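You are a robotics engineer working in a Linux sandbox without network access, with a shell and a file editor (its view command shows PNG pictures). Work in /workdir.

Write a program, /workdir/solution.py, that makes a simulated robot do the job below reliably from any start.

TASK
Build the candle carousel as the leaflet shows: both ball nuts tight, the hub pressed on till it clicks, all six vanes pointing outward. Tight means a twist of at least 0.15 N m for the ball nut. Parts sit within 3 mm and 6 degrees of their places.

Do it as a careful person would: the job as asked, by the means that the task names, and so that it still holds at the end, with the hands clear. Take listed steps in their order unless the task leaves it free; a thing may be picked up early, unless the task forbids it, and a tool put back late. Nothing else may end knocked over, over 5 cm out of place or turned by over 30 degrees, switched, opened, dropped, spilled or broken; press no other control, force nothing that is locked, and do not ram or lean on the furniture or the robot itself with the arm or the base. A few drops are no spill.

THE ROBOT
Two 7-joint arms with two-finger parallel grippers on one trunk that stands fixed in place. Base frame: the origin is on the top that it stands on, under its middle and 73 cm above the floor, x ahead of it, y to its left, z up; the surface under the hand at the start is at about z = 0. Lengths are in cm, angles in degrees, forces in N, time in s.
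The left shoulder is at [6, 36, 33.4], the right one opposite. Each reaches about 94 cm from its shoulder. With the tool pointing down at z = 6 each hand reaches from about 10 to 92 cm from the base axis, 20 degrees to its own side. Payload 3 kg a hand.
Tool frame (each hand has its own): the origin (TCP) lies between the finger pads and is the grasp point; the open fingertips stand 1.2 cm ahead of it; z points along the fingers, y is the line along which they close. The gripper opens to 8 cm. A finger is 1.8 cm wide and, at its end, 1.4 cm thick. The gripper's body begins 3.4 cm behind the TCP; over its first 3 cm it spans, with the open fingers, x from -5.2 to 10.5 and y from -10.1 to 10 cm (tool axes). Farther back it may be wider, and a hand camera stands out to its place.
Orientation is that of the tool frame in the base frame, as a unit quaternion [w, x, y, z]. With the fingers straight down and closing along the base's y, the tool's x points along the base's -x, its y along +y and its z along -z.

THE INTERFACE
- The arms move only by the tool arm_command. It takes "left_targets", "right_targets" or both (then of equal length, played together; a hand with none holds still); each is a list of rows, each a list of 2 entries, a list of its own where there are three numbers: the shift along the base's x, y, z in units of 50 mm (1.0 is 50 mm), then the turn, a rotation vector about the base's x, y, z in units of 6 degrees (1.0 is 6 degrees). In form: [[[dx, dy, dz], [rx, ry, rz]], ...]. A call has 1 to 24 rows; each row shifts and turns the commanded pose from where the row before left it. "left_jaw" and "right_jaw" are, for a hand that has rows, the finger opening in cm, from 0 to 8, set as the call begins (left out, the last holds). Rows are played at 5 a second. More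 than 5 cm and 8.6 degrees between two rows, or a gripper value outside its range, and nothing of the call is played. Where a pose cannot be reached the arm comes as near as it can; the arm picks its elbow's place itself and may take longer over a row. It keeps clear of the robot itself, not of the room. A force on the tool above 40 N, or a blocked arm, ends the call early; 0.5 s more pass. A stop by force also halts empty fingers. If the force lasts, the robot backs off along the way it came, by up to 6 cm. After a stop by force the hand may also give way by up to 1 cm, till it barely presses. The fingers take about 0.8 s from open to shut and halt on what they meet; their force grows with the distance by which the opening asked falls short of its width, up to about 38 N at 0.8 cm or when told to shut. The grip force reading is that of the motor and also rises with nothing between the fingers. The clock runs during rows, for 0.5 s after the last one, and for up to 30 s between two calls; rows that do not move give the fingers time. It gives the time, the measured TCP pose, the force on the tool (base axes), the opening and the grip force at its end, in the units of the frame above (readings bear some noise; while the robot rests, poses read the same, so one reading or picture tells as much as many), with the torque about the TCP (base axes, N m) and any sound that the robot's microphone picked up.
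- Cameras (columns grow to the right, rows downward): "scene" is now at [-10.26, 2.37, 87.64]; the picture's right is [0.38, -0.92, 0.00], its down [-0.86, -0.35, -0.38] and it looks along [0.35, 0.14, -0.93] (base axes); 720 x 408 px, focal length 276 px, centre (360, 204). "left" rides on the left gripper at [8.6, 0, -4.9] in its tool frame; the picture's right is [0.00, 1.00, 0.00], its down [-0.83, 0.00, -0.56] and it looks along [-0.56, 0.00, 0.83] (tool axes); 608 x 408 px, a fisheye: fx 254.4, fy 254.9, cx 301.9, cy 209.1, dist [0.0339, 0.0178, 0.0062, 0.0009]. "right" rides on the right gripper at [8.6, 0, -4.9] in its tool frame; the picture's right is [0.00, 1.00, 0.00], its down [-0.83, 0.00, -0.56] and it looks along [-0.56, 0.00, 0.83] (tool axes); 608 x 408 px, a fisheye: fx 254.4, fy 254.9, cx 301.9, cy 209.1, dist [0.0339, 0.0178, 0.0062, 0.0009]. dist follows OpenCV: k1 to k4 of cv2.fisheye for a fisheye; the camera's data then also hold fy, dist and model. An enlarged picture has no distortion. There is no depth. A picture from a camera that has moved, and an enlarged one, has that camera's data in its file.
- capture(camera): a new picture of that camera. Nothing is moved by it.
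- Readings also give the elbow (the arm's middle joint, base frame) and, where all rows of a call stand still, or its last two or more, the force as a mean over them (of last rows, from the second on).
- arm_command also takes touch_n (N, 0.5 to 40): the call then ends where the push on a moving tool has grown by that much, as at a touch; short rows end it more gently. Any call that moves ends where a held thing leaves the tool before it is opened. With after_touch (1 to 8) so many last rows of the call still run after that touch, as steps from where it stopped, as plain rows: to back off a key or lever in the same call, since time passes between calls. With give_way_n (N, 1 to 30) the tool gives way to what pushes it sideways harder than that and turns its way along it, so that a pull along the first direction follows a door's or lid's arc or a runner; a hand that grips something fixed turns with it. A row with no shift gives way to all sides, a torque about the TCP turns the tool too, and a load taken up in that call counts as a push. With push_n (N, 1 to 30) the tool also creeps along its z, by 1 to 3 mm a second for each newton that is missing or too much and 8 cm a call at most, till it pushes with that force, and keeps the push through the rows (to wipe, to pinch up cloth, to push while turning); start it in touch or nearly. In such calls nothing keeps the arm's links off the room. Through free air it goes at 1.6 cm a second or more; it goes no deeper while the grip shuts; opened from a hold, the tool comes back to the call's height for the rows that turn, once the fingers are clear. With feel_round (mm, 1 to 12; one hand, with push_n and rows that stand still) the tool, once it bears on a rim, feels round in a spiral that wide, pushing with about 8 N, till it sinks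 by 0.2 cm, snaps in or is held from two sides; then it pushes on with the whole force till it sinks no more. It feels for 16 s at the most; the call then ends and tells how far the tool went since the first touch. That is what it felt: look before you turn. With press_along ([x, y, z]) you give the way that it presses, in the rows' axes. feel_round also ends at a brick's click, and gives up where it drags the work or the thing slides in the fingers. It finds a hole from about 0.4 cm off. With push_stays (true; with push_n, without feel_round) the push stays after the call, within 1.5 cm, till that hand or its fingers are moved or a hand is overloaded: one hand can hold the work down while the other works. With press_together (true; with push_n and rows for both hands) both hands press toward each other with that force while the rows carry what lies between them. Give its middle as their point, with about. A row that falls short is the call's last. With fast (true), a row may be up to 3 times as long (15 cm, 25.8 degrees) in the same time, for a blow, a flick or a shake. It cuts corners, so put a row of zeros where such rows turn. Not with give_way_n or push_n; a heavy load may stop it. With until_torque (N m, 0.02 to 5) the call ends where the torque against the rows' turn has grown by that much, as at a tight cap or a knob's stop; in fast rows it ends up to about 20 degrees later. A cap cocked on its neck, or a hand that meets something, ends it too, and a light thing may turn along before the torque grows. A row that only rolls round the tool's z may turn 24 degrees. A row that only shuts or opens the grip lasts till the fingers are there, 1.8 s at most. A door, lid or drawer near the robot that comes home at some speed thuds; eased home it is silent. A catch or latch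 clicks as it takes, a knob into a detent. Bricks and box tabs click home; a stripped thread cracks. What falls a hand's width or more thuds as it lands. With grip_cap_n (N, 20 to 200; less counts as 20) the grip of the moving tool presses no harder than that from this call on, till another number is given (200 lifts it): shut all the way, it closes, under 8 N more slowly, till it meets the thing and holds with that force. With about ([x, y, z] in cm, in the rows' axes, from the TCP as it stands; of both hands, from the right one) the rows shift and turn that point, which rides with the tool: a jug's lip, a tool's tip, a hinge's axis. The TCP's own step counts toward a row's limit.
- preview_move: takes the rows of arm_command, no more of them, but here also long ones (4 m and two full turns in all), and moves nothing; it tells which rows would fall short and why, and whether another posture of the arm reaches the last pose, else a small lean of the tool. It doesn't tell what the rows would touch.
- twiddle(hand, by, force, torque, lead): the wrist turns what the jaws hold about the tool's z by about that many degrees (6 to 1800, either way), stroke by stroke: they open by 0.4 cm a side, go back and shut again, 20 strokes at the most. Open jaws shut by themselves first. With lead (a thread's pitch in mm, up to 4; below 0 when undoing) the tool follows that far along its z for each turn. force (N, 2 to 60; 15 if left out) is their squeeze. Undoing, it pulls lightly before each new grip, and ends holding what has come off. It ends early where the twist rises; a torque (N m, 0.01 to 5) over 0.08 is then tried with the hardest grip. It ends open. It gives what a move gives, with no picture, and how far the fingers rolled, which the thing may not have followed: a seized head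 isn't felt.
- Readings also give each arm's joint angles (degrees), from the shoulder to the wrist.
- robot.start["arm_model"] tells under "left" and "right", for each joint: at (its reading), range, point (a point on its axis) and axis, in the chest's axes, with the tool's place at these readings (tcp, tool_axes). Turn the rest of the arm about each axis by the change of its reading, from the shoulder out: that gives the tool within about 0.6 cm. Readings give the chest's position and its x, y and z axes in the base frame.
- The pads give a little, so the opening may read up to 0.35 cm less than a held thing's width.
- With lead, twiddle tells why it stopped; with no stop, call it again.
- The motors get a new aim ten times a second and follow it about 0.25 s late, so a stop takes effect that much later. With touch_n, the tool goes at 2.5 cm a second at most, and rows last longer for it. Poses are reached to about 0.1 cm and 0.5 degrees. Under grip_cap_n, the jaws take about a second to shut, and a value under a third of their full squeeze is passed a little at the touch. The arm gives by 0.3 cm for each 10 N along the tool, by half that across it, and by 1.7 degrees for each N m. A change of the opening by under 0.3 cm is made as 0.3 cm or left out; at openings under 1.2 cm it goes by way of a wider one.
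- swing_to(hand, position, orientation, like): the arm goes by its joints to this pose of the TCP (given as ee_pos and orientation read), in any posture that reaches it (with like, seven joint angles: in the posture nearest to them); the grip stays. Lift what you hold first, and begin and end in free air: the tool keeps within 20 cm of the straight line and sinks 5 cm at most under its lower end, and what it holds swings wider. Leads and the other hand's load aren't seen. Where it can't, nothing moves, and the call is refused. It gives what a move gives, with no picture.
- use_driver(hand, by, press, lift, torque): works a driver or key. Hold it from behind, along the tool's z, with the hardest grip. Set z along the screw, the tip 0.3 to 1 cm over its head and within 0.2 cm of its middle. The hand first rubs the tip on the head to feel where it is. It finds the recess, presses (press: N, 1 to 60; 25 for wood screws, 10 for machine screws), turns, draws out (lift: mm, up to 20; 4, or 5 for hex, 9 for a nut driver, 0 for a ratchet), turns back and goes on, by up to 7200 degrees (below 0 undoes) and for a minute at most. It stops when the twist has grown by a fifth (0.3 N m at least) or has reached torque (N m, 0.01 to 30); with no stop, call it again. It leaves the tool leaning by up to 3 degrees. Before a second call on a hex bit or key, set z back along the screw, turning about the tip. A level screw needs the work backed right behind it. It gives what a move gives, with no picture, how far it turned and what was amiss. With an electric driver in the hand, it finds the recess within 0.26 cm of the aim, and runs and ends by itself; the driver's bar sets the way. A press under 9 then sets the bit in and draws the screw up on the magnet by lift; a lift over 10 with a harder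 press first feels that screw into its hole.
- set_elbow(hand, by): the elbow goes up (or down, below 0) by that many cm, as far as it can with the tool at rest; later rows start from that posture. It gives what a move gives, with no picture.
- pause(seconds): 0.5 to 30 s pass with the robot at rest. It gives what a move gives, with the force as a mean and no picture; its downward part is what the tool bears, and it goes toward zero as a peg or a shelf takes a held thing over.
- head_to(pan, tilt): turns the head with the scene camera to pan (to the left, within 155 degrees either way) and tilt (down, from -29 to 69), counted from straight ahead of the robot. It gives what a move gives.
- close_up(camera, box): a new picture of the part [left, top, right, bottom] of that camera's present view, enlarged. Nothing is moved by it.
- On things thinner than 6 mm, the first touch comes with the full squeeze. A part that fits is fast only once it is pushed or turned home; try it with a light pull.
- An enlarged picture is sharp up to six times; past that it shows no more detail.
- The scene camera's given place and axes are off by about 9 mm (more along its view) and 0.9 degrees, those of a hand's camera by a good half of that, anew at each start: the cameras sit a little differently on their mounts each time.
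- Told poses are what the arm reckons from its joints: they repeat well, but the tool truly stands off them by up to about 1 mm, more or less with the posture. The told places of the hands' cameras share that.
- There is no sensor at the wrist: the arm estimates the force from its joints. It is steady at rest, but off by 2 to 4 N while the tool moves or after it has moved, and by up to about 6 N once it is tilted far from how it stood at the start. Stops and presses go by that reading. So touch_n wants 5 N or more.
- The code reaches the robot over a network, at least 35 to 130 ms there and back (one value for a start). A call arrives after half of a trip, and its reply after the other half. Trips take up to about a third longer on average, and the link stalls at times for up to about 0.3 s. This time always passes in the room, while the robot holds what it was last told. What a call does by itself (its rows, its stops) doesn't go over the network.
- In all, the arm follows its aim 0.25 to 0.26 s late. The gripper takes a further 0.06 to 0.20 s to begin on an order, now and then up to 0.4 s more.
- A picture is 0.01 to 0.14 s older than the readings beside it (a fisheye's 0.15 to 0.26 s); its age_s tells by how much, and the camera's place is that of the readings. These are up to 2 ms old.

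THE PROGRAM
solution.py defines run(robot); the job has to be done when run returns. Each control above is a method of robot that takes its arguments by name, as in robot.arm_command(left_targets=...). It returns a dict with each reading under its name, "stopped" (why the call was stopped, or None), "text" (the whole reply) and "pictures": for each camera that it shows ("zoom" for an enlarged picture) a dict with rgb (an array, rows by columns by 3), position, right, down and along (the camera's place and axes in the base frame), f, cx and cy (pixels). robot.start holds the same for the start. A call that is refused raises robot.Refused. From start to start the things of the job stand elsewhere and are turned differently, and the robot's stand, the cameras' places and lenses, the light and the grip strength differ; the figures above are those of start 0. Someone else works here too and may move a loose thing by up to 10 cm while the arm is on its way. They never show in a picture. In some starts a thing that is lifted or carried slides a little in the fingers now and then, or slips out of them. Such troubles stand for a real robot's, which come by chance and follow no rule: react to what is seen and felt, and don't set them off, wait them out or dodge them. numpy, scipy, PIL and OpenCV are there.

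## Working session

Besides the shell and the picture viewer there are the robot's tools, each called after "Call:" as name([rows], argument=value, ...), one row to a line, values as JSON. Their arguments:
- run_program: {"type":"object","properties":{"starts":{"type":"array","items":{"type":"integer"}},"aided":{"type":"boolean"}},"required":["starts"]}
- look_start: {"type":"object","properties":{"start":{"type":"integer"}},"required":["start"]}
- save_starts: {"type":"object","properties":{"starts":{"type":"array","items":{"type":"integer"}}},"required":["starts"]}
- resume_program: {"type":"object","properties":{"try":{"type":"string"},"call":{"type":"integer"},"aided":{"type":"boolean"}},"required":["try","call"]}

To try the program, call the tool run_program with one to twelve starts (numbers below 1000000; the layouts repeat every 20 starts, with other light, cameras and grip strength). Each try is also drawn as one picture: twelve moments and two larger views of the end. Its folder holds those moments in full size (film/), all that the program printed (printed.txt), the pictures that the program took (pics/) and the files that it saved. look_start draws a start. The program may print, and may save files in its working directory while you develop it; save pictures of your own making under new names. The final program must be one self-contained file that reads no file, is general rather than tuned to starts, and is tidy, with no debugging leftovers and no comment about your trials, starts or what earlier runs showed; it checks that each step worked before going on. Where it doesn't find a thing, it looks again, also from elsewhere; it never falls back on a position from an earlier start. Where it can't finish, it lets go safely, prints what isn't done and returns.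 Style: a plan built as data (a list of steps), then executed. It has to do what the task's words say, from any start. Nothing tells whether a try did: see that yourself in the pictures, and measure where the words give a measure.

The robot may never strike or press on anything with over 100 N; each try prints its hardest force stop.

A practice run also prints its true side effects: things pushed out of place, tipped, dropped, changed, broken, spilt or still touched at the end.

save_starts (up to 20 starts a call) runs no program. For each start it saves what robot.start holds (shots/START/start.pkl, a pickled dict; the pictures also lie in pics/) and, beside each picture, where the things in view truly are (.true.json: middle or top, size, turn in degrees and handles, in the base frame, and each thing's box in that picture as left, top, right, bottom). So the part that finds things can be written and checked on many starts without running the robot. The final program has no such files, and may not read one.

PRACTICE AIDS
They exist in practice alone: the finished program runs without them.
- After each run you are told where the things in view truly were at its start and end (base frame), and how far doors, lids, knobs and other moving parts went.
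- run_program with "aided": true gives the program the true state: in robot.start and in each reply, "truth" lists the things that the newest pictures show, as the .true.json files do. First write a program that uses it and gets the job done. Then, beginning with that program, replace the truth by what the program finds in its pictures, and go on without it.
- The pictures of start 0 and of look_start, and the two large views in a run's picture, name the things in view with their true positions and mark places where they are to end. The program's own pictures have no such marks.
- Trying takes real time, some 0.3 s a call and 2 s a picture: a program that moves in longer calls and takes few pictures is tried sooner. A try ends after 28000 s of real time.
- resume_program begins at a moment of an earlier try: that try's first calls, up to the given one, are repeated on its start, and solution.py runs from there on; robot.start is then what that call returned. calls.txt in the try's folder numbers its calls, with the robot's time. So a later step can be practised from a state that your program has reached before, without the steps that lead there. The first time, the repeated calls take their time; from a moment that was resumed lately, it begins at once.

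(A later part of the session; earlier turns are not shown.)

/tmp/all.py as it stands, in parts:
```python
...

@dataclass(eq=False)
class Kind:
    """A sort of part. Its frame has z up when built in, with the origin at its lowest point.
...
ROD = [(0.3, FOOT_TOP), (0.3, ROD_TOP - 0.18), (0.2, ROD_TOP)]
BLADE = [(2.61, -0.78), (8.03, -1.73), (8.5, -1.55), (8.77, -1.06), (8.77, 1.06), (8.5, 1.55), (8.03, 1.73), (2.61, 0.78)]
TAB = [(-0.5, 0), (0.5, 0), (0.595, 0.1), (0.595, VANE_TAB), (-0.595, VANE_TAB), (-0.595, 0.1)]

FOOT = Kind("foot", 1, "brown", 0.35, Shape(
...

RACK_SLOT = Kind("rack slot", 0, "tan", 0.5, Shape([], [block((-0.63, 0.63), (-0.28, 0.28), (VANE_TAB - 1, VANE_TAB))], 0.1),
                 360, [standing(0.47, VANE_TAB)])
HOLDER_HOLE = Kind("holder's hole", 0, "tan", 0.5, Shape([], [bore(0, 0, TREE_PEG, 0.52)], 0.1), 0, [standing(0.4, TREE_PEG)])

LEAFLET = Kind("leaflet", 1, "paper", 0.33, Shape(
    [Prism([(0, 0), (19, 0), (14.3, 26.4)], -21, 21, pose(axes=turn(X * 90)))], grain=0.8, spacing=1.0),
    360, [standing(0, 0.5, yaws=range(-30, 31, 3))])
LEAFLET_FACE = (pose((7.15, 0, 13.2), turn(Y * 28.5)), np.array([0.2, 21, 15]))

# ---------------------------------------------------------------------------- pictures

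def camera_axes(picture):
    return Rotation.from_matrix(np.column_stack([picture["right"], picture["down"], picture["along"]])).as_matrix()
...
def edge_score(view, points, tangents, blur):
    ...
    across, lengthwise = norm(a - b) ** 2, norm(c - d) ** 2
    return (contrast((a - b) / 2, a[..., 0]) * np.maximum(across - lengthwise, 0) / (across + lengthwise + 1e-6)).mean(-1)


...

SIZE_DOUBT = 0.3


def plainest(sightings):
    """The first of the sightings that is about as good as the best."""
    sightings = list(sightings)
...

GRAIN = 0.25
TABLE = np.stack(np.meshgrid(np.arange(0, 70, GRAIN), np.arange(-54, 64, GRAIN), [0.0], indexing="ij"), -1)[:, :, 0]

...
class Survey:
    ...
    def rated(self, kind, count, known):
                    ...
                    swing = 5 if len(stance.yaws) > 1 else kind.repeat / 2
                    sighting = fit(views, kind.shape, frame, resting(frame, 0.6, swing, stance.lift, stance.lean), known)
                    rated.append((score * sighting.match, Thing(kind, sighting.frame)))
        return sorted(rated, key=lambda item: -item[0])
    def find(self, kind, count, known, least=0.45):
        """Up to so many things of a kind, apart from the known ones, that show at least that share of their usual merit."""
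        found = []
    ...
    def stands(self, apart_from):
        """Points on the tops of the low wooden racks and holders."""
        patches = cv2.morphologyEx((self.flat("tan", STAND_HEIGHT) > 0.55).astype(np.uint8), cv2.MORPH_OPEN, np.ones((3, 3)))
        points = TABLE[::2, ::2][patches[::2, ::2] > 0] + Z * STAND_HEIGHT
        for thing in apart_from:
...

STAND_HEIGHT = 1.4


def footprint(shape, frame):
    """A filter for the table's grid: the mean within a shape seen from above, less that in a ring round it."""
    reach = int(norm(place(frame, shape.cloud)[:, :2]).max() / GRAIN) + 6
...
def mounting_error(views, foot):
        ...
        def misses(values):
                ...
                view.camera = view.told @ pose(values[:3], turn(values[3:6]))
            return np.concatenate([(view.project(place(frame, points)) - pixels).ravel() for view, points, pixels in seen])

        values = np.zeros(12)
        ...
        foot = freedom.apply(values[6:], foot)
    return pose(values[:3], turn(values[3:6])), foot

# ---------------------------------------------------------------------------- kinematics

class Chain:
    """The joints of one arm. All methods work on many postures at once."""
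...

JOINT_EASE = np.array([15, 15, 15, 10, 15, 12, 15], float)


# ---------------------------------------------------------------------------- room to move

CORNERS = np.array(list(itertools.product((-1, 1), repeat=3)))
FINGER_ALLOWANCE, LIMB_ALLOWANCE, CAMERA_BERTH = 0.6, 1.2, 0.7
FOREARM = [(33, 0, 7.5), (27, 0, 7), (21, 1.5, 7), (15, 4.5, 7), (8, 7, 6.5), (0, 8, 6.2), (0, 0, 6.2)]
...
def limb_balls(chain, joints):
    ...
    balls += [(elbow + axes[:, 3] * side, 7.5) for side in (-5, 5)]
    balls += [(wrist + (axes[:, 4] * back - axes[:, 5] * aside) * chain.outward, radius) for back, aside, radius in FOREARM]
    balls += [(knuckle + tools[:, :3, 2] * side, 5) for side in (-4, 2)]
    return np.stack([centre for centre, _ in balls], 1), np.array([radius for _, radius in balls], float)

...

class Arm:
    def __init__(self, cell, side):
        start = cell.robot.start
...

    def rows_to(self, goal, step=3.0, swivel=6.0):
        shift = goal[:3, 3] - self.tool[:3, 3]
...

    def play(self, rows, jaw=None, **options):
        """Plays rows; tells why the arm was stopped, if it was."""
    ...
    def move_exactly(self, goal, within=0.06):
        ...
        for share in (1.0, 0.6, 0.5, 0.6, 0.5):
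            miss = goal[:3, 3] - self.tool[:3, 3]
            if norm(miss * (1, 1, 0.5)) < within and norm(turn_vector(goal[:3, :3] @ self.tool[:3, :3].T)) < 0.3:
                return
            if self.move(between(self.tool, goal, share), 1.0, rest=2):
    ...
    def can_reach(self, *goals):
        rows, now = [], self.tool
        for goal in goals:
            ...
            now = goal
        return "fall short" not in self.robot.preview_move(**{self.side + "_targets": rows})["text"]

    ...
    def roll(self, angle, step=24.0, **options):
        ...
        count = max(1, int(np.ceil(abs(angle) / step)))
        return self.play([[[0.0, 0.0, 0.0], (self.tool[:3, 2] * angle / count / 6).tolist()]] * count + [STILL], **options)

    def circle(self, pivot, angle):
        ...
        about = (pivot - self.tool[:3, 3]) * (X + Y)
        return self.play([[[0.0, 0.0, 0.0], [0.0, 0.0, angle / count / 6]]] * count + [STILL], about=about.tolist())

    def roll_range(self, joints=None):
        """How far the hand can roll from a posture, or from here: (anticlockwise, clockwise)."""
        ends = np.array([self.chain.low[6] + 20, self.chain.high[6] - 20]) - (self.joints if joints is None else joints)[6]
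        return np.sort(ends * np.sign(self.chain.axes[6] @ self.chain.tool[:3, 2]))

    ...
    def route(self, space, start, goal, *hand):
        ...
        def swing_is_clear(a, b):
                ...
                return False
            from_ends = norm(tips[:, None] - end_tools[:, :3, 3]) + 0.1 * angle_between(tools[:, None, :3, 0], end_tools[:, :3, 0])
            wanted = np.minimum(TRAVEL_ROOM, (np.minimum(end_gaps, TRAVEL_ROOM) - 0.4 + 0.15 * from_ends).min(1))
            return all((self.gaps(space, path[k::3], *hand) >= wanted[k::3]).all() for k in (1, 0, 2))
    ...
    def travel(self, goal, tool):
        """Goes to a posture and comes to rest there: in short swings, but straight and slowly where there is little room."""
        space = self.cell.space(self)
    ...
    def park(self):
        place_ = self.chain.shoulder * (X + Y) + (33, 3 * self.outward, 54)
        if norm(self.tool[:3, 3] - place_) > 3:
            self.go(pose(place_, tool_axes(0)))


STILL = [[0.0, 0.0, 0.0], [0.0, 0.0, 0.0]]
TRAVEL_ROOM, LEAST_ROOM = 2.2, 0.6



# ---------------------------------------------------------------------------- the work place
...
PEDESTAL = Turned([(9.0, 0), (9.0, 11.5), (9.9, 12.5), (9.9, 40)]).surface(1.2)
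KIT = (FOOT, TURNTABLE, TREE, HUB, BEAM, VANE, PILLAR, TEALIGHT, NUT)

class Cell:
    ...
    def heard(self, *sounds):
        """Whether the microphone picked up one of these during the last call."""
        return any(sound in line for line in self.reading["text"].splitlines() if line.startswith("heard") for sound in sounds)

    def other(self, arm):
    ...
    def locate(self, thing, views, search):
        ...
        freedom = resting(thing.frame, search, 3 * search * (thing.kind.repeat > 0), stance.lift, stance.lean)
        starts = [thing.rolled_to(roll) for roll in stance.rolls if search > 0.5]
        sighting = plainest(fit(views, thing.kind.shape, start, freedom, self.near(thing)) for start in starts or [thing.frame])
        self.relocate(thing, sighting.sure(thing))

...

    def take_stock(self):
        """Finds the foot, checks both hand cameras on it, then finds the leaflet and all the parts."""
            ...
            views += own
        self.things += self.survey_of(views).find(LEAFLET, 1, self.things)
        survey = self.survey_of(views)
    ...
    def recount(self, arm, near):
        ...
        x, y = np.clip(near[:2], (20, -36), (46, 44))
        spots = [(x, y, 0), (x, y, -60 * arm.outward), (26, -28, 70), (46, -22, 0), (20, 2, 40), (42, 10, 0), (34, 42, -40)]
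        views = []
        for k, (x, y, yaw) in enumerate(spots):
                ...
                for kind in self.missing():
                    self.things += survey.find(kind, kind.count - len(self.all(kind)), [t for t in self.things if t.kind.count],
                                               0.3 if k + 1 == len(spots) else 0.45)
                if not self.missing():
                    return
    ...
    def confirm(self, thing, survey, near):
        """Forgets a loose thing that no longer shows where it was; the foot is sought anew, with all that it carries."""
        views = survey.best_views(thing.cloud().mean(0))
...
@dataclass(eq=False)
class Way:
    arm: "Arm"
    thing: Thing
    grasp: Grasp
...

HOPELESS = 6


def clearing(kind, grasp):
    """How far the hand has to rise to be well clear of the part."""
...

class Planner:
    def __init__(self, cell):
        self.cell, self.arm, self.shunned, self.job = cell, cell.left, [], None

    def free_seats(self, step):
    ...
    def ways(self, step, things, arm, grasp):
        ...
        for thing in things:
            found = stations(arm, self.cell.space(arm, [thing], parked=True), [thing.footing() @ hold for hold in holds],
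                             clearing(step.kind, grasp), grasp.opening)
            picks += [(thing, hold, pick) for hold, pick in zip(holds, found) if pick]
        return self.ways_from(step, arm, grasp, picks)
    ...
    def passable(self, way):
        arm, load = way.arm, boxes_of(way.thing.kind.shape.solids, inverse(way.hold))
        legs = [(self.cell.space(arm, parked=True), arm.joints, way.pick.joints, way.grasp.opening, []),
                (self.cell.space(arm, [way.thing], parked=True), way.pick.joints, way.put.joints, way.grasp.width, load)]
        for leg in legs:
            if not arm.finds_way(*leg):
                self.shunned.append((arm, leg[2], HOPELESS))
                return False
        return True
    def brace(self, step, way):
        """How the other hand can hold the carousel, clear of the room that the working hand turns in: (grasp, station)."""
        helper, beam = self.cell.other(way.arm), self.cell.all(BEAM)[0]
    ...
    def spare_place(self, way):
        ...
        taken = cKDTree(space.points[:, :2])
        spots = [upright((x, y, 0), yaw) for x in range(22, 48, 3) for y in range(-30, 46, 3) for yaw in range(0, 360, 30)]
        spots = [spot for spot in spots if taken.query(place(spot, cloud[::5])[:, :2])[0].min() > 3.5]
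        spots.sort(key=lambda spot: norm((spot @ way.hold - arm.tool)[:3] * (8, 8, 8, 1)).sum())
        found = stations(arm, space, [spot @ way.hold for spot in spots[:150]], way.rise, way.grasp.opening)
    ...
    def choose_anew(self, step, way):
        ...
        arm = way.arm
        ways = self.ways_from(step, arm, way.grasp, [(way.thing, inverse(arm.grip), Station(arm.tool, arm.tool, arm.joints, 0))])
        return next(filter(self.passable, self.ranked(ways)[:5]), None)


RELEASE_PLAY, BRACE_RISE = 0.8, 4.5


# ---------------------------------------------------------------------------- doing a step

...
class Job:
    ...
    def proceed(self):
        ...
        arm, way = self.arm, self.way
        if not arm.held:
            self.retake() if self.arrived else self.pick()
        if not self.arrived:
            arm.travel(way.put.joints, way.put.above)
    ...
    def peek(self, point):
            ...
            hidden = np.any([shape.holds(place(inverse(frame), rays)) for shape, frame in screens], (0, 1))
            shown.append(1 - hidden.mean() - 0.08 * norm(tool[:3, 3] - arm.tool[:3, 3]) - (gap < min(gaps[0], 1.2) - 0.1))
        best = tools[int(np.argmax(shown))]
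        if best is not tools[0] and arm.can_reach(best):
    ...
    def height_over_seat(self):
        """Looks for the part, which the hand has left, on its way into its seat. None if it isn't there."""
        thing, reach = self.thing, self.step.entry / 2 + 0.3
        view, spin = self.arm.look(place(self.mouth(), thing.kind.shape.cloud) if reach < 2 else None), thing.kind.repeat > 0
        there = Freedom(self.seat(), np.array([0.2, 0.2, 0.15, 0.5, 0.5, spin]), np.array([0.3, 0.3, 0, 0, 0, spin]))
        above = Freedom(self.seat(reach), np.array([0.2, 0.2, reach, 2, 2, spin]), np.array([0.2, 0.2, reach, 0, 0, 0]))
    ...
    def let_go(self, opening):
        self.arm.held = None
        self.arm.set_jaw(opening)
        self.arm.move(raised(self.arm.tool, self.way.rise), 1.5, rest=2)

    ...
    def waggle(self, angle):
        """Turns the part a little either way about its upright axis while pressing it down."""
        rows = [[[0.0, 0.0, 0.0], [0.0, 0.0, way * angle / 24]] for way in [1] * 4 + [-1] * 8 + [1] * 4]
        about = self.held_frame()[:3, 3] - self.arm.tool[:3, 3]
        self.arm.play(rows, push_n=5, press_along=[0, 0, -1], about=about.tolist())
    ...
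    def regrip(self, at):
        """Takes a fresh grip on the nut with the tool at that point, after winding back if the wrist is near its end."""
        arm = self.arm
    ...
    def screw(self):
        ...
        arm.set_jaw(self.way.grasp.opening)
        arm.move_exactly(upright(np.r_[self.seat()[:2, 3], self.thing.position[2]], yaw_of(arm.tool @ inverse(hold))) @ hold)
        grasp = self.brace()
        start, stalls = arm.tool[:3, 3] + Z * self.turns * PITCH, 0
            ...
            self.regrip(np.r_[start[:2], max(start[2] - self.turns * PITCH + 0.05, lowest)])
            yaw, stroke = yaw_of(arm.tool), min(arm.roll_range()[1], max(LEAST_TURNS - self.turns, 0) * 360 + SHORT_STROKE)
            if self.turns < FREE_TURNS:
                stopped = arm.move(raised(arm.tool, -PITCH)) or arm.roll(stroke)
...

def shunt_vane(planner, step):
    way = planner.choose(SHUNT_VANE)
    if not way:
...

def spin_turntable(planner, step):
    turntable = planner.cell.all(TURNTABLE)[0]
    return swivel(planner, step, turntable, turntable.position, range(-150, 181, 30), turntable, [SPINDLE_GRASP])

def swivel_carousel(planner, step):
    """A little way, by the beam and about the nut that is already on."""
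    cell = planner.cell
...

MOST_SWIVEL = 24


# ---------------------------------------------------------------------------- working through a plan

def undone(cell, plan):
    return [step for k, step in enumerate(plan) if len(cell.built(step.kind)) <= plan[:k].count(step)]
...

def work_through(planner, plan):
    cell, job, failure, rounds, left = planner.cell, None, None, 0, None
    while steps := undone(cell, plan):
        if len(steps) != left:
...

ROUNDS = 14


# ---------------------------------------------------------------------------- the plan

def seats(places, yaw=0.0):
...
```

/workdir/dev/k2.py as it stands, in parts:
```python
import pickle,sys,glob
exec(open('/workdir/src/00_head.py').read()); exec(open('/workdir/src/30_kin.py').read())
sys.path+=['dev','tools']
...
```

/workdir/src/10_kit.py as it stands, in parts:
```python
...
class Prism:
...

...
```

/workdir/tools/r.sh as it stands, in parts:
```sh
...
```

View /tmp/a.png

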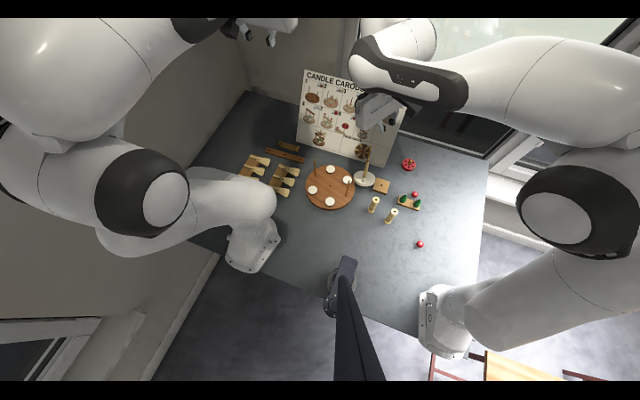

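```bash
cd /workdir && cat > /tmp/t1.py <<'E'
import sys; sys.path.insert(0,'/workdir/tools')
from sub import *
K='src/10_kit.py'
sub(K,'''BLADE = [(2.61, -0.78), (8.03, -1.73), (8.5, -1.55), (8.77, -1.06), (8.77, 1.06), (8.5, 1.55), (8.03, 1.73), (2.61, 0.78)]
''','''BLADE = [(2.61, -0.78), (8.03, -1.73), (8.5, -1.55), (8.77, -1.06),
         (8.77, 1.06), (8.5, 1.55), (8.03, 1.73), (2.61, 0.78)]
''')
cut(K,'RACK_SLOT = Kind(','LEAFLET = Kind(','''RACK_SLOT = Kind("rack slot", 0, "tan", 0.5, Shape(
    [], [block((-0.63, 0.63), (-0.28, 0.28), (VANE_TAB - 1, VANE_TAB))], grain=0.1), 360, [standing(0.47, VANE_TAB)])
HOLDER_HOLE = Kind("holder's hole", 0, "tan", 0.5, Shape(
    [], [bore(0, 0, TREE_PEG, 0.52)], grain=0.1), 0, [standing(0.4, TREE_PEG)])

''')
sub(K,'''LEAFLET_FACE = (pose((7.15, 0, 13.2), turn(Y * 28.5)), np.array([0.2, 21, 15]))
''','''LEAFLET_FACE = (pose((7.15, 0, 13.2), turn(Y * 28.5)), np.array([0.2, 21, 15]))

''')
V='src/20_vision.py'
sub(V,'''    return (contrast((a - b) / 2, a[..., 0]) * np.maximum(across - lengthwise, 0) / (across + lengthwise + 1e-6)).mean(-1)
''','''    alignment = np.maximum(across - lengthwise, 0) / (across + lengthwise + 1e-6)
    return (contrast((a - b) / 2, a[..., 0]) * alignment).mean(-1)
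''')
sub(V,'''

SIZE_DOUBT = 0.3

''','''
''')
sub(V,'''def camera_axes(picture):''','''SIZE_DOUBT = 0.3


def camera_axes(picture):''')
F='src/25_find.py'
sub(F,'''                    sighting = fit(views, kind.shape, frame, resting(frame, 0.6, swing, stance.lift, stance.lean), known)
''','''                    freedom = resting(frame, 0.6, swing, stance.lift, stance.lean)
                    sighting = fit(views, kind.shape, frame, freedom, known)
''')
sub(F,'''"""Up to so many things of a kind, apart from the known ones, that show at least that share of their usual merit."""''',
 '''"""Up to so many new things of a kind that show at least that share of their usual merit."""''')
sub(F,'''        patches = cv2.morphologyEx((self.flat("tan", STAND_HEIGHT) > 0.55).astype(np.uint8), cv2.MORPH_OPEN, np.ones((3, 3)))
''','''        wooden = (self.flat("tan", STAND_HEIGHT) > 0.55).astype(np.uint8)
        patches = cv2.morphologyEx(wooden, cv2.MORPH_OPEN, np.ones((3, 3)))
''')
sub(F,'''

STAND_HEIGHT = 1.4

''','''
''')
sub(F,'GRAIN = 0.25\n','GRAIN, STAND_HEIGHT = 0.25, 1.4\n')
sub('src/27_cal.py','''            return np.concatenate([(view.project(place(frame, points)) - pixels).ravel() for view, points, pixels in seen])
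''','''            return np.vstack([view.project(place(frame, points)) - pixels for view, points, pixels in seen]).ravel()
''')
sub('src/27_cal.py','''    return pose(values[:3], turn(values[3:6])), foot
''','''    return pose(values[:3], turn(values[3:6])), foot

''')
C='src/30_kin.py'
sub(C,'''

JOINT_EASE = np.array([15, 15, 15, 10, 15, 12, 15], float)
''','''
''')
sub(C,'class Chain:','''JOINT_EASE = np.array([15, 15, 15, 10, 15, 12, 15], float)


class Chain:''')
A='src/40_arm.py'
sub(A,'''    balls += [(wrist + (axes[:, 4] * back - axes[:, 5] * aside) * chain.outward, radius) for back, aside, radius in FOREARM]
''','''    balls += [(wrist + (axes[:, 4] * back - axes[:, 5] * aside) * chain.outward, radius)
              for back, aside, radius in FOREARM]
''')
sub(A,'''

STILL = [[0.0, 0.0, 0.0], [0.0, 0.0, 0.0]]
TRAVEL_ROOM, LEAST_ROOM = 2.2, 0.6
''','''
''')
sub(A,'FINGER_ALLOWANCE, LIMB','TRAVEL_ROOM, LEAST_ROOM = 2.2, 0.6\nFINGER_ALLOWANCE, LIMB')
sub(A,'''class Arm:
''','''def row(shift=(0, 0, 0), swing=(0, 0, 0)):
    """A shift and a turn vector in the robot's own units."""
    return [np.divide(shift, 5).tolist(), np.divide(swing, 6).tolist()]


def change(start, goal):
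    """The shift and the turn vector that lead from one pose to another."""
    return goal[:3, 3] - start[:3, 3], turn_vector(goal[:3, :3] @ start[:3, :3].T)


STILL = row()


class Arm:
    """One arm with its gripper and hand camera, and the part that it holds."""

''')
cut(A,'    def rows_to(self','    def play(self','''    def rows_to(self, goal, step):
        shift, swing = change(self.tool, goal)
        count = max(1, int(np.ceil(max(norm(shift) / step, norm(swing) / 6))))
        return [row(shift / count, swing / count)] * count

''')
sub(A,'''            miss = goal[:3, 3] - self.tool[:3, 3]
            if norm(miss * (1, 1, 0.5)) < within and norm(turn_vector(goal[:3, :3] @ self.tool[:3, :3].T)) < 0.3:
''','''            shift, swing = change(self.tool, goal)
            if norm(shift * (1, 1, 0.5)) < within and norm(swing) < 0.3:
''')
cut(A,'        rows, now = [], self.tool','        return "fall short"','''        rows = [row(*change(*leg)) for leg in zip((self.tool, *goals), goals)]
''')
sub(A,'''        return self.play([[[0.0, 0.0, 0.0], (self.tool[:3, 2] * angle / count / 6).tolist()]] * count + [STILL], **options)
''','''        return self.play([row(swing=self.tool[:3, 2] * angle / count)] * count + [STILL], **options)
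''')
sub(A,'''self.play([[[0.0, 0.0, 0.0], [0.0, 0.0, angle / count / 6]]] * count''','''self.play([row(swing=Z * angle / count)] * count''')
sub(A,'''        ends = np.array([self.chain.low[6] + 20, self.chain.high[6] - 20]) - (self.joints if joints is None else joints)[6]
''','''        wrist = (self.joints if joints is None else joints)[6]
        ends = np.array([self.chain.low[6] + 20, self.chain.high[6] - 20]) - wrist
''')
sub(A,'''            from_ends = norm(tips[:, None] - end_tools[:, :3, 3]) + 0.1 * angle_between(tools[:, None, :3, 0], end_tools[:, :3, 0])
''','''            from_ends = (norm(tips[:, None] - end_tools[:, :3, 3])
                         + 0.1 * angle_between(tools[:, None, :3, 0], end_tools[:, :3, 0]))
''')
sub(A,'''"""Goes to a posture and comes to rest there: in short swings, but straight and slowly where there is little room."""''',
 '''"""Goes to a posture and comes to rest there: in short swings, but straight and slowly where it is cramped."""''')
sub(A,'''        place_ = self.chain.shoulder * (X + Y) + (33, 3 * self.outward, 54)
        if norm(self.tool[:3, 3] - place_) > 3:
            self.go(pose(place_, tool_axes(0)))
''','''        aside = self.chain.shoulder * (X + Y) + (33, 3 * self.outward, 54)
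        if norm(self.tool[:3, 3] - aside) > 3:
            self.go(pose(aside, tool_axes(0)))
''')
L='src/50_cell.py'
sub(L,'''        return any(sound in line for line in self.reading["text"].splitlines() if line.startswith("heard") for sound in sounds)
''','''        lines = [line for line in self.reading["text"].splitlines() if line.startswith("heard")]
        return any(sound in line for line in lines for sound in sounds)
''')
sub(L,'''        starts = [thing.rolled_to(roll) for roll in stance.rolls if search > 0.5]
        sighting = plainest(fit(views, thing.kind.shape, start, freedom, self.near(thing)) for start in starts or [thing.frame])
''','''        starts = [thing.rolled_to(roll) for roll in stance.rolls] if search > 0.5 else [thing.frame]
        sighting = plainest(fit(views, thing.kind.shape, start, freedom, self.near(thing)) for start in starts)
''')
sub(L,'''        spots = [(x, y, 0), (x, y, -60 * arm.outward), (26, -28, 70), (46, -22, 0), (20, 2, 40), (42, 10, 0), (34, 42, -40)]
''','''        spots = [(x, y, 0), (x, y, -60 * arm.outward), *LOOKOUTS]
''')
sub(L,'''KIT = (FOOT,''','''LOOKOUTS = [(26, -28, 70), (46, -22, 0), (20, 2, 40), (42, 10, 0), (34, 42, -40)]
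KIT = (FOOT,''')
sub(L,'''                    self.things += survey.find(kind, kind.count - len(self.all(kind)), [t for t in self.things if t.kind.count],
                                               0.3 if k + 1 == len(spots) else 0.45)
''','''                    known, least = [t for t in self.things if t.kind.count], 0.3 if k + 1 == len(spots) else 0.45
                    self.things += survey.find(kind, kind.count - len(self.all(kind)), known, least)
''')
sub(L,'''"""Forgets a loose thing that no longer shows where it was; the foot is sought anew, with all that it carries."""''',
 '''"""Forgets a loose thing that no longer shows where it was; the foot is sought anew, with its load."""''')
cut(L,'    def take_stock(self):','        self.things += self.survey_of(views).find(LEAFLET','''    def get_bearings(self, arm):
        """Finds the foot, from one place after another, and checks the hand's camera on it. Gives the wide views."""
        views = []
        for y in (36, 18, 0) if arm is self.left else (-20, 0, 20, 10):
            try:
                views.append(self.overview(arm, 36, y))
                self.things = self.things or self.survey_of(views[-1:]).find(FOOT, 1, [])
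                if self.things:
                    views += self.calibrate(arm, self.things[0])
                    break
            except Failed:
                self.things = []
        else:
            raise Failed("the foot was not found")
        for view in views:
            view.camera = view.told @ arm.mounting
        return views

    def take_stock(self):
        """Finds the foot, the leaflet, all the parts and the racks that they stand in."""
        for arm in self.arms:
            arm.move(raised(arm.tool, max(0.0, 36 - arm.tool[2, 3])))
        views = self.get_bearings(self.right) + self.get_bearings(self.left)
''')
W='src/60_work.py'
sub(W,'''            found = stations(arm, self.cell.space(arm, [thing], parked=True), [thing.footing() @ hold for hold in holds],
                             clearing(step.kind, grasp), grasp.opening)
''','''            space, tools = self.cell.space(arm, [thing], parked=True), [thing.footing() @ hold for hold in holds]
            found = stations(arm, space, tools, clearing(step.kind, grasp), grasp.opening)
''')
sub(W,'''        legs = [(self.cell.space(arm, parked=True), arm.joints, way.pick.joints, way.grasp.opening, []),
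                (self.cell.space(arm, [way.thing], parked=True), way.pick.joints, way.put.joints, way.grasp.width, load)]
        for leg in legs:
            if not arm.finds_way(*leg):
                self.shunned.append((arm, leg[2], HOPELESS))
''','''        legs = [([], arm.joints, way.pick.joints, way.grasp.opening, []),
                ([way.thing], way.pick.joints, way.put.joints, way.grasp.width, load)]
        for without, start, goal, *hand in legs:
            if not arm.finds_way(self.cell.space(arm, without, parked=True), start, goal, *hand):
                self.shunned.append((arm, goal, HOPELESS))
''')
sub(W,'''"""How the other hand can hold the carousel, clear of the room that the working hand turns in: (grasp, station)."""''',
 '''"""How the other hand can hold the carousel, clear of where the working hand turns: (grasp, station)."""''')
sub(W,'''        spots = [upright((x, y, 0), yaw) for x in range(22, 48, 3) for y in range(-30, 46, 3) for yaw in range(0, 360, 30)]
''','''        spots = [upright((x, y, 0), yaw)
                 for x in range(22, 48, 3) for y in range(-30, 46, 3) for yaw in range(0, 360, 30)]
''')
sub(W,'''        ways = self.ways_from(step, arm, way.grasp, [(way.thing, inverse(arm.grip), Station(arm.tool, arm.tool, arm.joints, 0))])
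''','''        here = Station(arm.tool, arm.tool, arm.joints, 0)
        ways = self.ways_from(step, arm, way.grasp, [(way.thing, inverse(arm.grip), here)])
''')
sub(W,'''

RELEASE_PLAY, BRACE_RISE = 0.8, 4.5
''','''
''')
sub(W,'''HOPELESS = 6


def clearing''','''def clearing''')
sub(W,'''@dataclass(eq=False)
class Grasp:''','''RELEASE_PLAY, BRACE_RISE, HOPELESS = 0.8, 4.5, 6


@dataclass(eq=False)
class Grasp:''')
sub(W,'''class Way:
''','''class Way:
    """How a step is to be done: by which arm, with which part, held how, from where and to where."""
''')
sub(W,'''class Planner:
''','''class Planner:
    """Picks the roomiest way to do each step, and remembers the postures that have fared badly in it."""

''')
B='src/65_build.py'
sub(B,'''            shown.append(1 - hidden.mean() - 0.08 * norm(tool[:3, 3] - arm.tool[:3, 3]) - (gap < min(gaps[0], 1.2) - 0.1))
''','''            cramped = gap < min(gaps[0], 1.2) - 0.1
            shown.append(1 - hidden.mean() - 0.08 * norm(tool[:3, 3] - arm.tool[:3, 3]) - cramped)
''')
sub(B,'''        thing, reach = self.thing, self.step.entry / 2 + 0.3
        view, spin = self.arm.look(place(self.mouth(), thing.kind.shape.cloud) if reach < 2 else None), thing.kind.repeat > 0
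''','''        thing, reach, spin = self.thing, self.step.entry / 2 + 0.3, self.thing.kind.repeat > 0
        view = self.arm.look(place(self.mouth(), thing.kind.shape.cloud) if reach < 2 else None)
''')
sub(B,'''"""Takes a fresh grip on the nut with the tool at that point, after winding back if the wrist is near its end."""''',
 '''"""Takes a fresh grip on the nut with the tool at that point; winds back first if the wrist is at its end."""''')
sub(B,'''        arm.move_exactly(upright(np.r_[self.seat()[:2, 3], self.thing.position[2]], yaw_of(arm.tool @ inverse(hold))) @ hold)
''','''        nut = upright(np.r_[self.seat()[:2, 3], self.thing.position[2]], yaw_of(arm.tool @ inverse(hold)))
        arm.move_exactly(nut @ hold)
''')
sub(B,'''            yaw, stroke = yaw_of(arm.tool), min(arm.roll_range()[1], max(LEAST_TURNS - self.turns, 0) * 360 + SHORT_STROKE)
''','''            yaw = yaw_of(arm.tool)
            stroke = min(arm.roll_range()[1], max(LEAST_TURNS - self.turns, 0) * 360 + SHORT_STROKE)
''')
sub(B,'''        rows = [[[0.0, 0.0, 0.0], [0.0, 0.0, way * angle / 24]] for way in [1] * 4 + [-1] * 8 + [1] * 4]
''','''        rows = [row(swing=Z * way * angle / 4) for way in [1] * 4 + [-1] * 8 + [1] * 4]
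''')
sub(B,'''

MOST_SWIVEL = 24

''','''
''')
sub(B,'''def shunt_vane(planner, step):
''','''# ---------------------------------------------------------------------------- detours

MOST_SWIVEL = 24


def shunt_vane(planner, step):
    """Moves a vane that is awkward to get at into an emptied slot of its rack."""
''')
sub(B,'''def spin_turntable(planner, step):
''','''def spin_turntable(planner, step):
    """Turns the turntable by its spindle till a hand can get at its free hole."""
''')
sub(B,'''    """A little way, by the beam and about the nut that is already on."""''','''    """Turns the carousel a little way, by the beam and about the nut that is on, to make room for the second nut."""''')
sub(B,'''

ROUNDS = 14

''','''
''')
sub(B,'''def undone(cell, plan):''','''ROUNDS = 14


def undone(cell, plan):''')
sub(B,'''def work_through(planner, plan):
''','''def work_through(planner, plan):
    """Does the steps in their order. After a failure it takes stock and tries again, for so many rounds a step."""
''')
sub(B,'''            self.retake() if self.arrived else self.pick()
''','''            (self.retake if self.arrived else self.pick)()
''')
sub(B,'''        self.arm.set_jaw(opening)
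        self.arm.move(raised(self.arm.tool, self.way.rise), 1.5, rest=2)''','''        self.arm.set_jaw(opening)
        self.arm.move(raised(self.arm.tool, self.way.rise), 1.5, rest=2)''')
E
python3 /tmp/t1.py && cat src/*.py > /tmp/all.py && awk 'length>120 {print FILENAME":"FNR": "$0}' src/*.py; python3 - <<'E'
import re
s=open('/tmp/all.py').read()
for m in re.finditer(r'\n+(# -{20,}.*)\n+',s):
    a=m.group(0); print(len(a)-len(a.lstrip('\n')),len(a)-len(a.rstrip('\n')),m.group(1)[-30:])
print([ (s[:m.start()].count('\n')) for m in re.finditer(r'\n{4,}',s)])
print([ s[m.end()-6:m.end()+20] for m in re.finditer(r'[^\n]\n\n(def|class|@data)',s) if '# ---' not in s[max(0,m.start()-100):m.start()]])
E
cat /tmp/p25.py
```

```text
3 2 --------------------- geometry
3 2 ----------------------- solids
3 2 ---------------------- the kit
2 2 --------------------- pictures
4 2 --------------- finding things
2 2 ------------------- kinematics
3 2 ----------------- room to move
3 2 --------------------- the arms
4 2 --------------- the work place
3 2 ---- choosing how to do a step
3 2 ----------------- doing a step
3 2 ------- working through a plan
3 2 --------------------- the plan
[622, 1241]
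['\n@dataclass(eq=False)\nclas']
exec(open('/workdir/dev/dry.py').read())
for r in sys.argv[1:]:
    c=getcell(r,0); t=time.process_time(); o=dry(c,PLAN); print(r[-2:],o,'cpu %d'%(time.process_time()-t),flush=True)Traceback (most recent call last):
  File "/tmp/t1.py", line 272, in <module>
    sub(B,'''
    ~~~^^^^^^
    
    
    ...<2 lines>...
    ''','''
    ^^^^^^^
    ''')
    ^^^^
  File "/workdir/tools/sub.py", line 4, in sub
    assert s.count(old)==1, (path, s.count(old), old)
           ^^^^^^^^^^^^^^^
AssertionError: ('/workdir/src/65_build.py', 0, '\n\nROUNDS = 14\n\n')
```

```bash
cd /workdir && cat > /tmp/t2.py <<'E'
import sys,re; sys.path.insert(0,'/workdir/tools')
from sub import *
B='src/65_build.py'
sub(B,'''

ROUNDS = 14
''','''
''')
sub(B,'''def undone(cell, plan):''','''ROUNDS = 14


def undone(cell, plan):''')
sub(B,'''def work_through(planner, plan):
''','''def work_through(planner, plan):
    """Does the steps in their order. After a failure it takes stock and tries again, for so many rounds a step."""
''')
sub(B,'''        if not arm.held:
            self.retake() if self.arrived else self.pick()
''','''        if not arm.held and self.arrived:
            self.retake()
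        elif not arm.held:
            self.pick()
''')
def rx(path,a,b):
    s=open('/workdir/'+path).read(); t=re.sub(a,b,s); print(path,a,len(re.findall(a,s))); open('/workdir/'+path,'w').write(t)
rx('src/40_arm.py',r'\bchange\(','difference(')
rx('src/25_find.py',r'\brise\(','ramp(')
rx('src/70_plan.py',r'\bseats\(','seats_at(')
import glob
for f in sorted(glob.glob('/workdir/src/*.py')):
    s=open(f).read().strip('\n')
    s=re.sub(r'\n{4,}','\n\n\n',s)
    open(f,'w').write(('' if '00_' in f else '\n\n')+s+'\n')
E
python3 /tmp/t2.py && cat src/*.py > /tmp/all.py && awk 'length>120 {print FILENAME":"FNR": "$0}' src/*.py; python3 - <<'E'
import re,ast,builtins
s=open('/tmp/all.py').read()
print({(len(m.group(0))-len(m.group(0).lstrip('\n')),len(m.group(0))-len(m.group(0).rstrip('\n'))) for m in re.finditer(r'\n+(# -{20,}.*)\n+',s)})
print([ (s[:m.start()].count('\n')) for m in re.finditer(r'\n{4,}',s)])
print([ s[m.start()-40:m.end()+20] for m in re.finditer(r'[^\n]\n\n(def|class|@data)',s) if '# ---' not in s[max(0,m.start()-120):m.start()]])
t=ast.parse(s); top={n.name for n in t.body if isinstance(n,(ast.FunctionDef,ast.ClassDef))}
for f in ast.walk(t):
    if isinstance(f,ast.FunctionDef):
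        loc={n.id for n in ast.walk(f) if isinstance(n,ast.Name) and isinstance(n.ctx,ast.Store)}|{a.arg for a in ast.walk(f) if isinstance(a,ast.arg)}
        if loc&top: print('shadow',f.name,loc&top)
E
grep -n "rise(\|seats(" dev/*.py tools/*.py | head
```

```text
src/40_arm.py \bchange\( 4
src/25_find.py \brise\( 7
src/70_plan.py \bseats\( 8
{(3, 2)}
[]
[]
shadow __init__ {'outline'}
dev/dry.py:17:            ft,seat=p.free_seats(step)[0]; f=ft.frame; ax=pose(place(f,-seat[:3,3])); o=[]; T=lambda a: ax@upright((0,0,0),a)@inverse(ax)@f
dev/dry.py:51:        car,seat=p.free_seats(step)[0]; t=c.loose(step.kind)[0]; t.frame=car.frame@seat; t.carrier=car; t.seat=seat
```

```bash
cd /workdir && python3 - <<'E'
import sys; sys.path.insert(0,'/workdir/tools')
from sub import *
sub('src/10_kit.py','''    def __init__(self, outline, low, high, frame=np.eye(4)):
        self.corners = np.array([(x, y, 0) for x, y in outline], float)''','''    def __init__(self, corners, low, high, frame=np.eye(4)):
        self.corners = np.array([(x, y, 0) for x, y in corners], float)''')
E
(timeout 500 python3 /tmp/p25.py 051_start98 > /tmp/d1.txt 2>&1 &  timeout 500 python3 /tmp/p25.py 051_start81 > /tmp/d2.txt 2>&1; wait); cut -c1-400 /tmp/d1.txt /tmp/d2.txt | tail -8; tools/r.sh 19; rm -rf backup/src_052; cp -r src backup/src_052
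```

```text
98 tea:l0/0.2 tea:l0/0.2 tea:l0/0.4 tea:l0/2.0(7s) tur:l0/0.1 tre:l-55/2.0 tre:l-55/2.3 pil:l0/1.0 pil:r0/1.5 bea:l0/1.7 bal:r0/0.5/rod55:0.7 [swivel [((0.5), -21), ((0.6), -14), ((1.1), -7)]] by left (4.2, 0, 0.25) 0 0.0 bal:l0/0.2/b25:0.5(11s) hub:l0/0.2 van:l0/0.5 van:r0/1.7 van:l15/2.6 van:l15/3.7 van:l-15/4.3 [shunt-54 [30. 40.] 3.3] van:l0R/4.9 cpu 61
81 tea:l0/0.2 tea:l0/0.3 tea:l0/1.1 tea:l-15/1.5 tur:l0/0.1 tre:r-55/2.5 [spin [((2.5), 180), ((3.1), 150)]] by right 0.0 tre:r-55/2.5(41s) pil:r0/1.1 pil:r0/1.2 bea:l0/1.0 bal:r0/2.2/rod55:0.7 bal:l0/0.8/b35:1.0 hub:l0/0.3 van:r-25/3.0 van:l15/4.6 van:r0/1.0 van:r15/2.5 van:l0/3.3 van:l0/2.9 cpu 76
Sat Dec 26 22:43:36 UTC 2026
```

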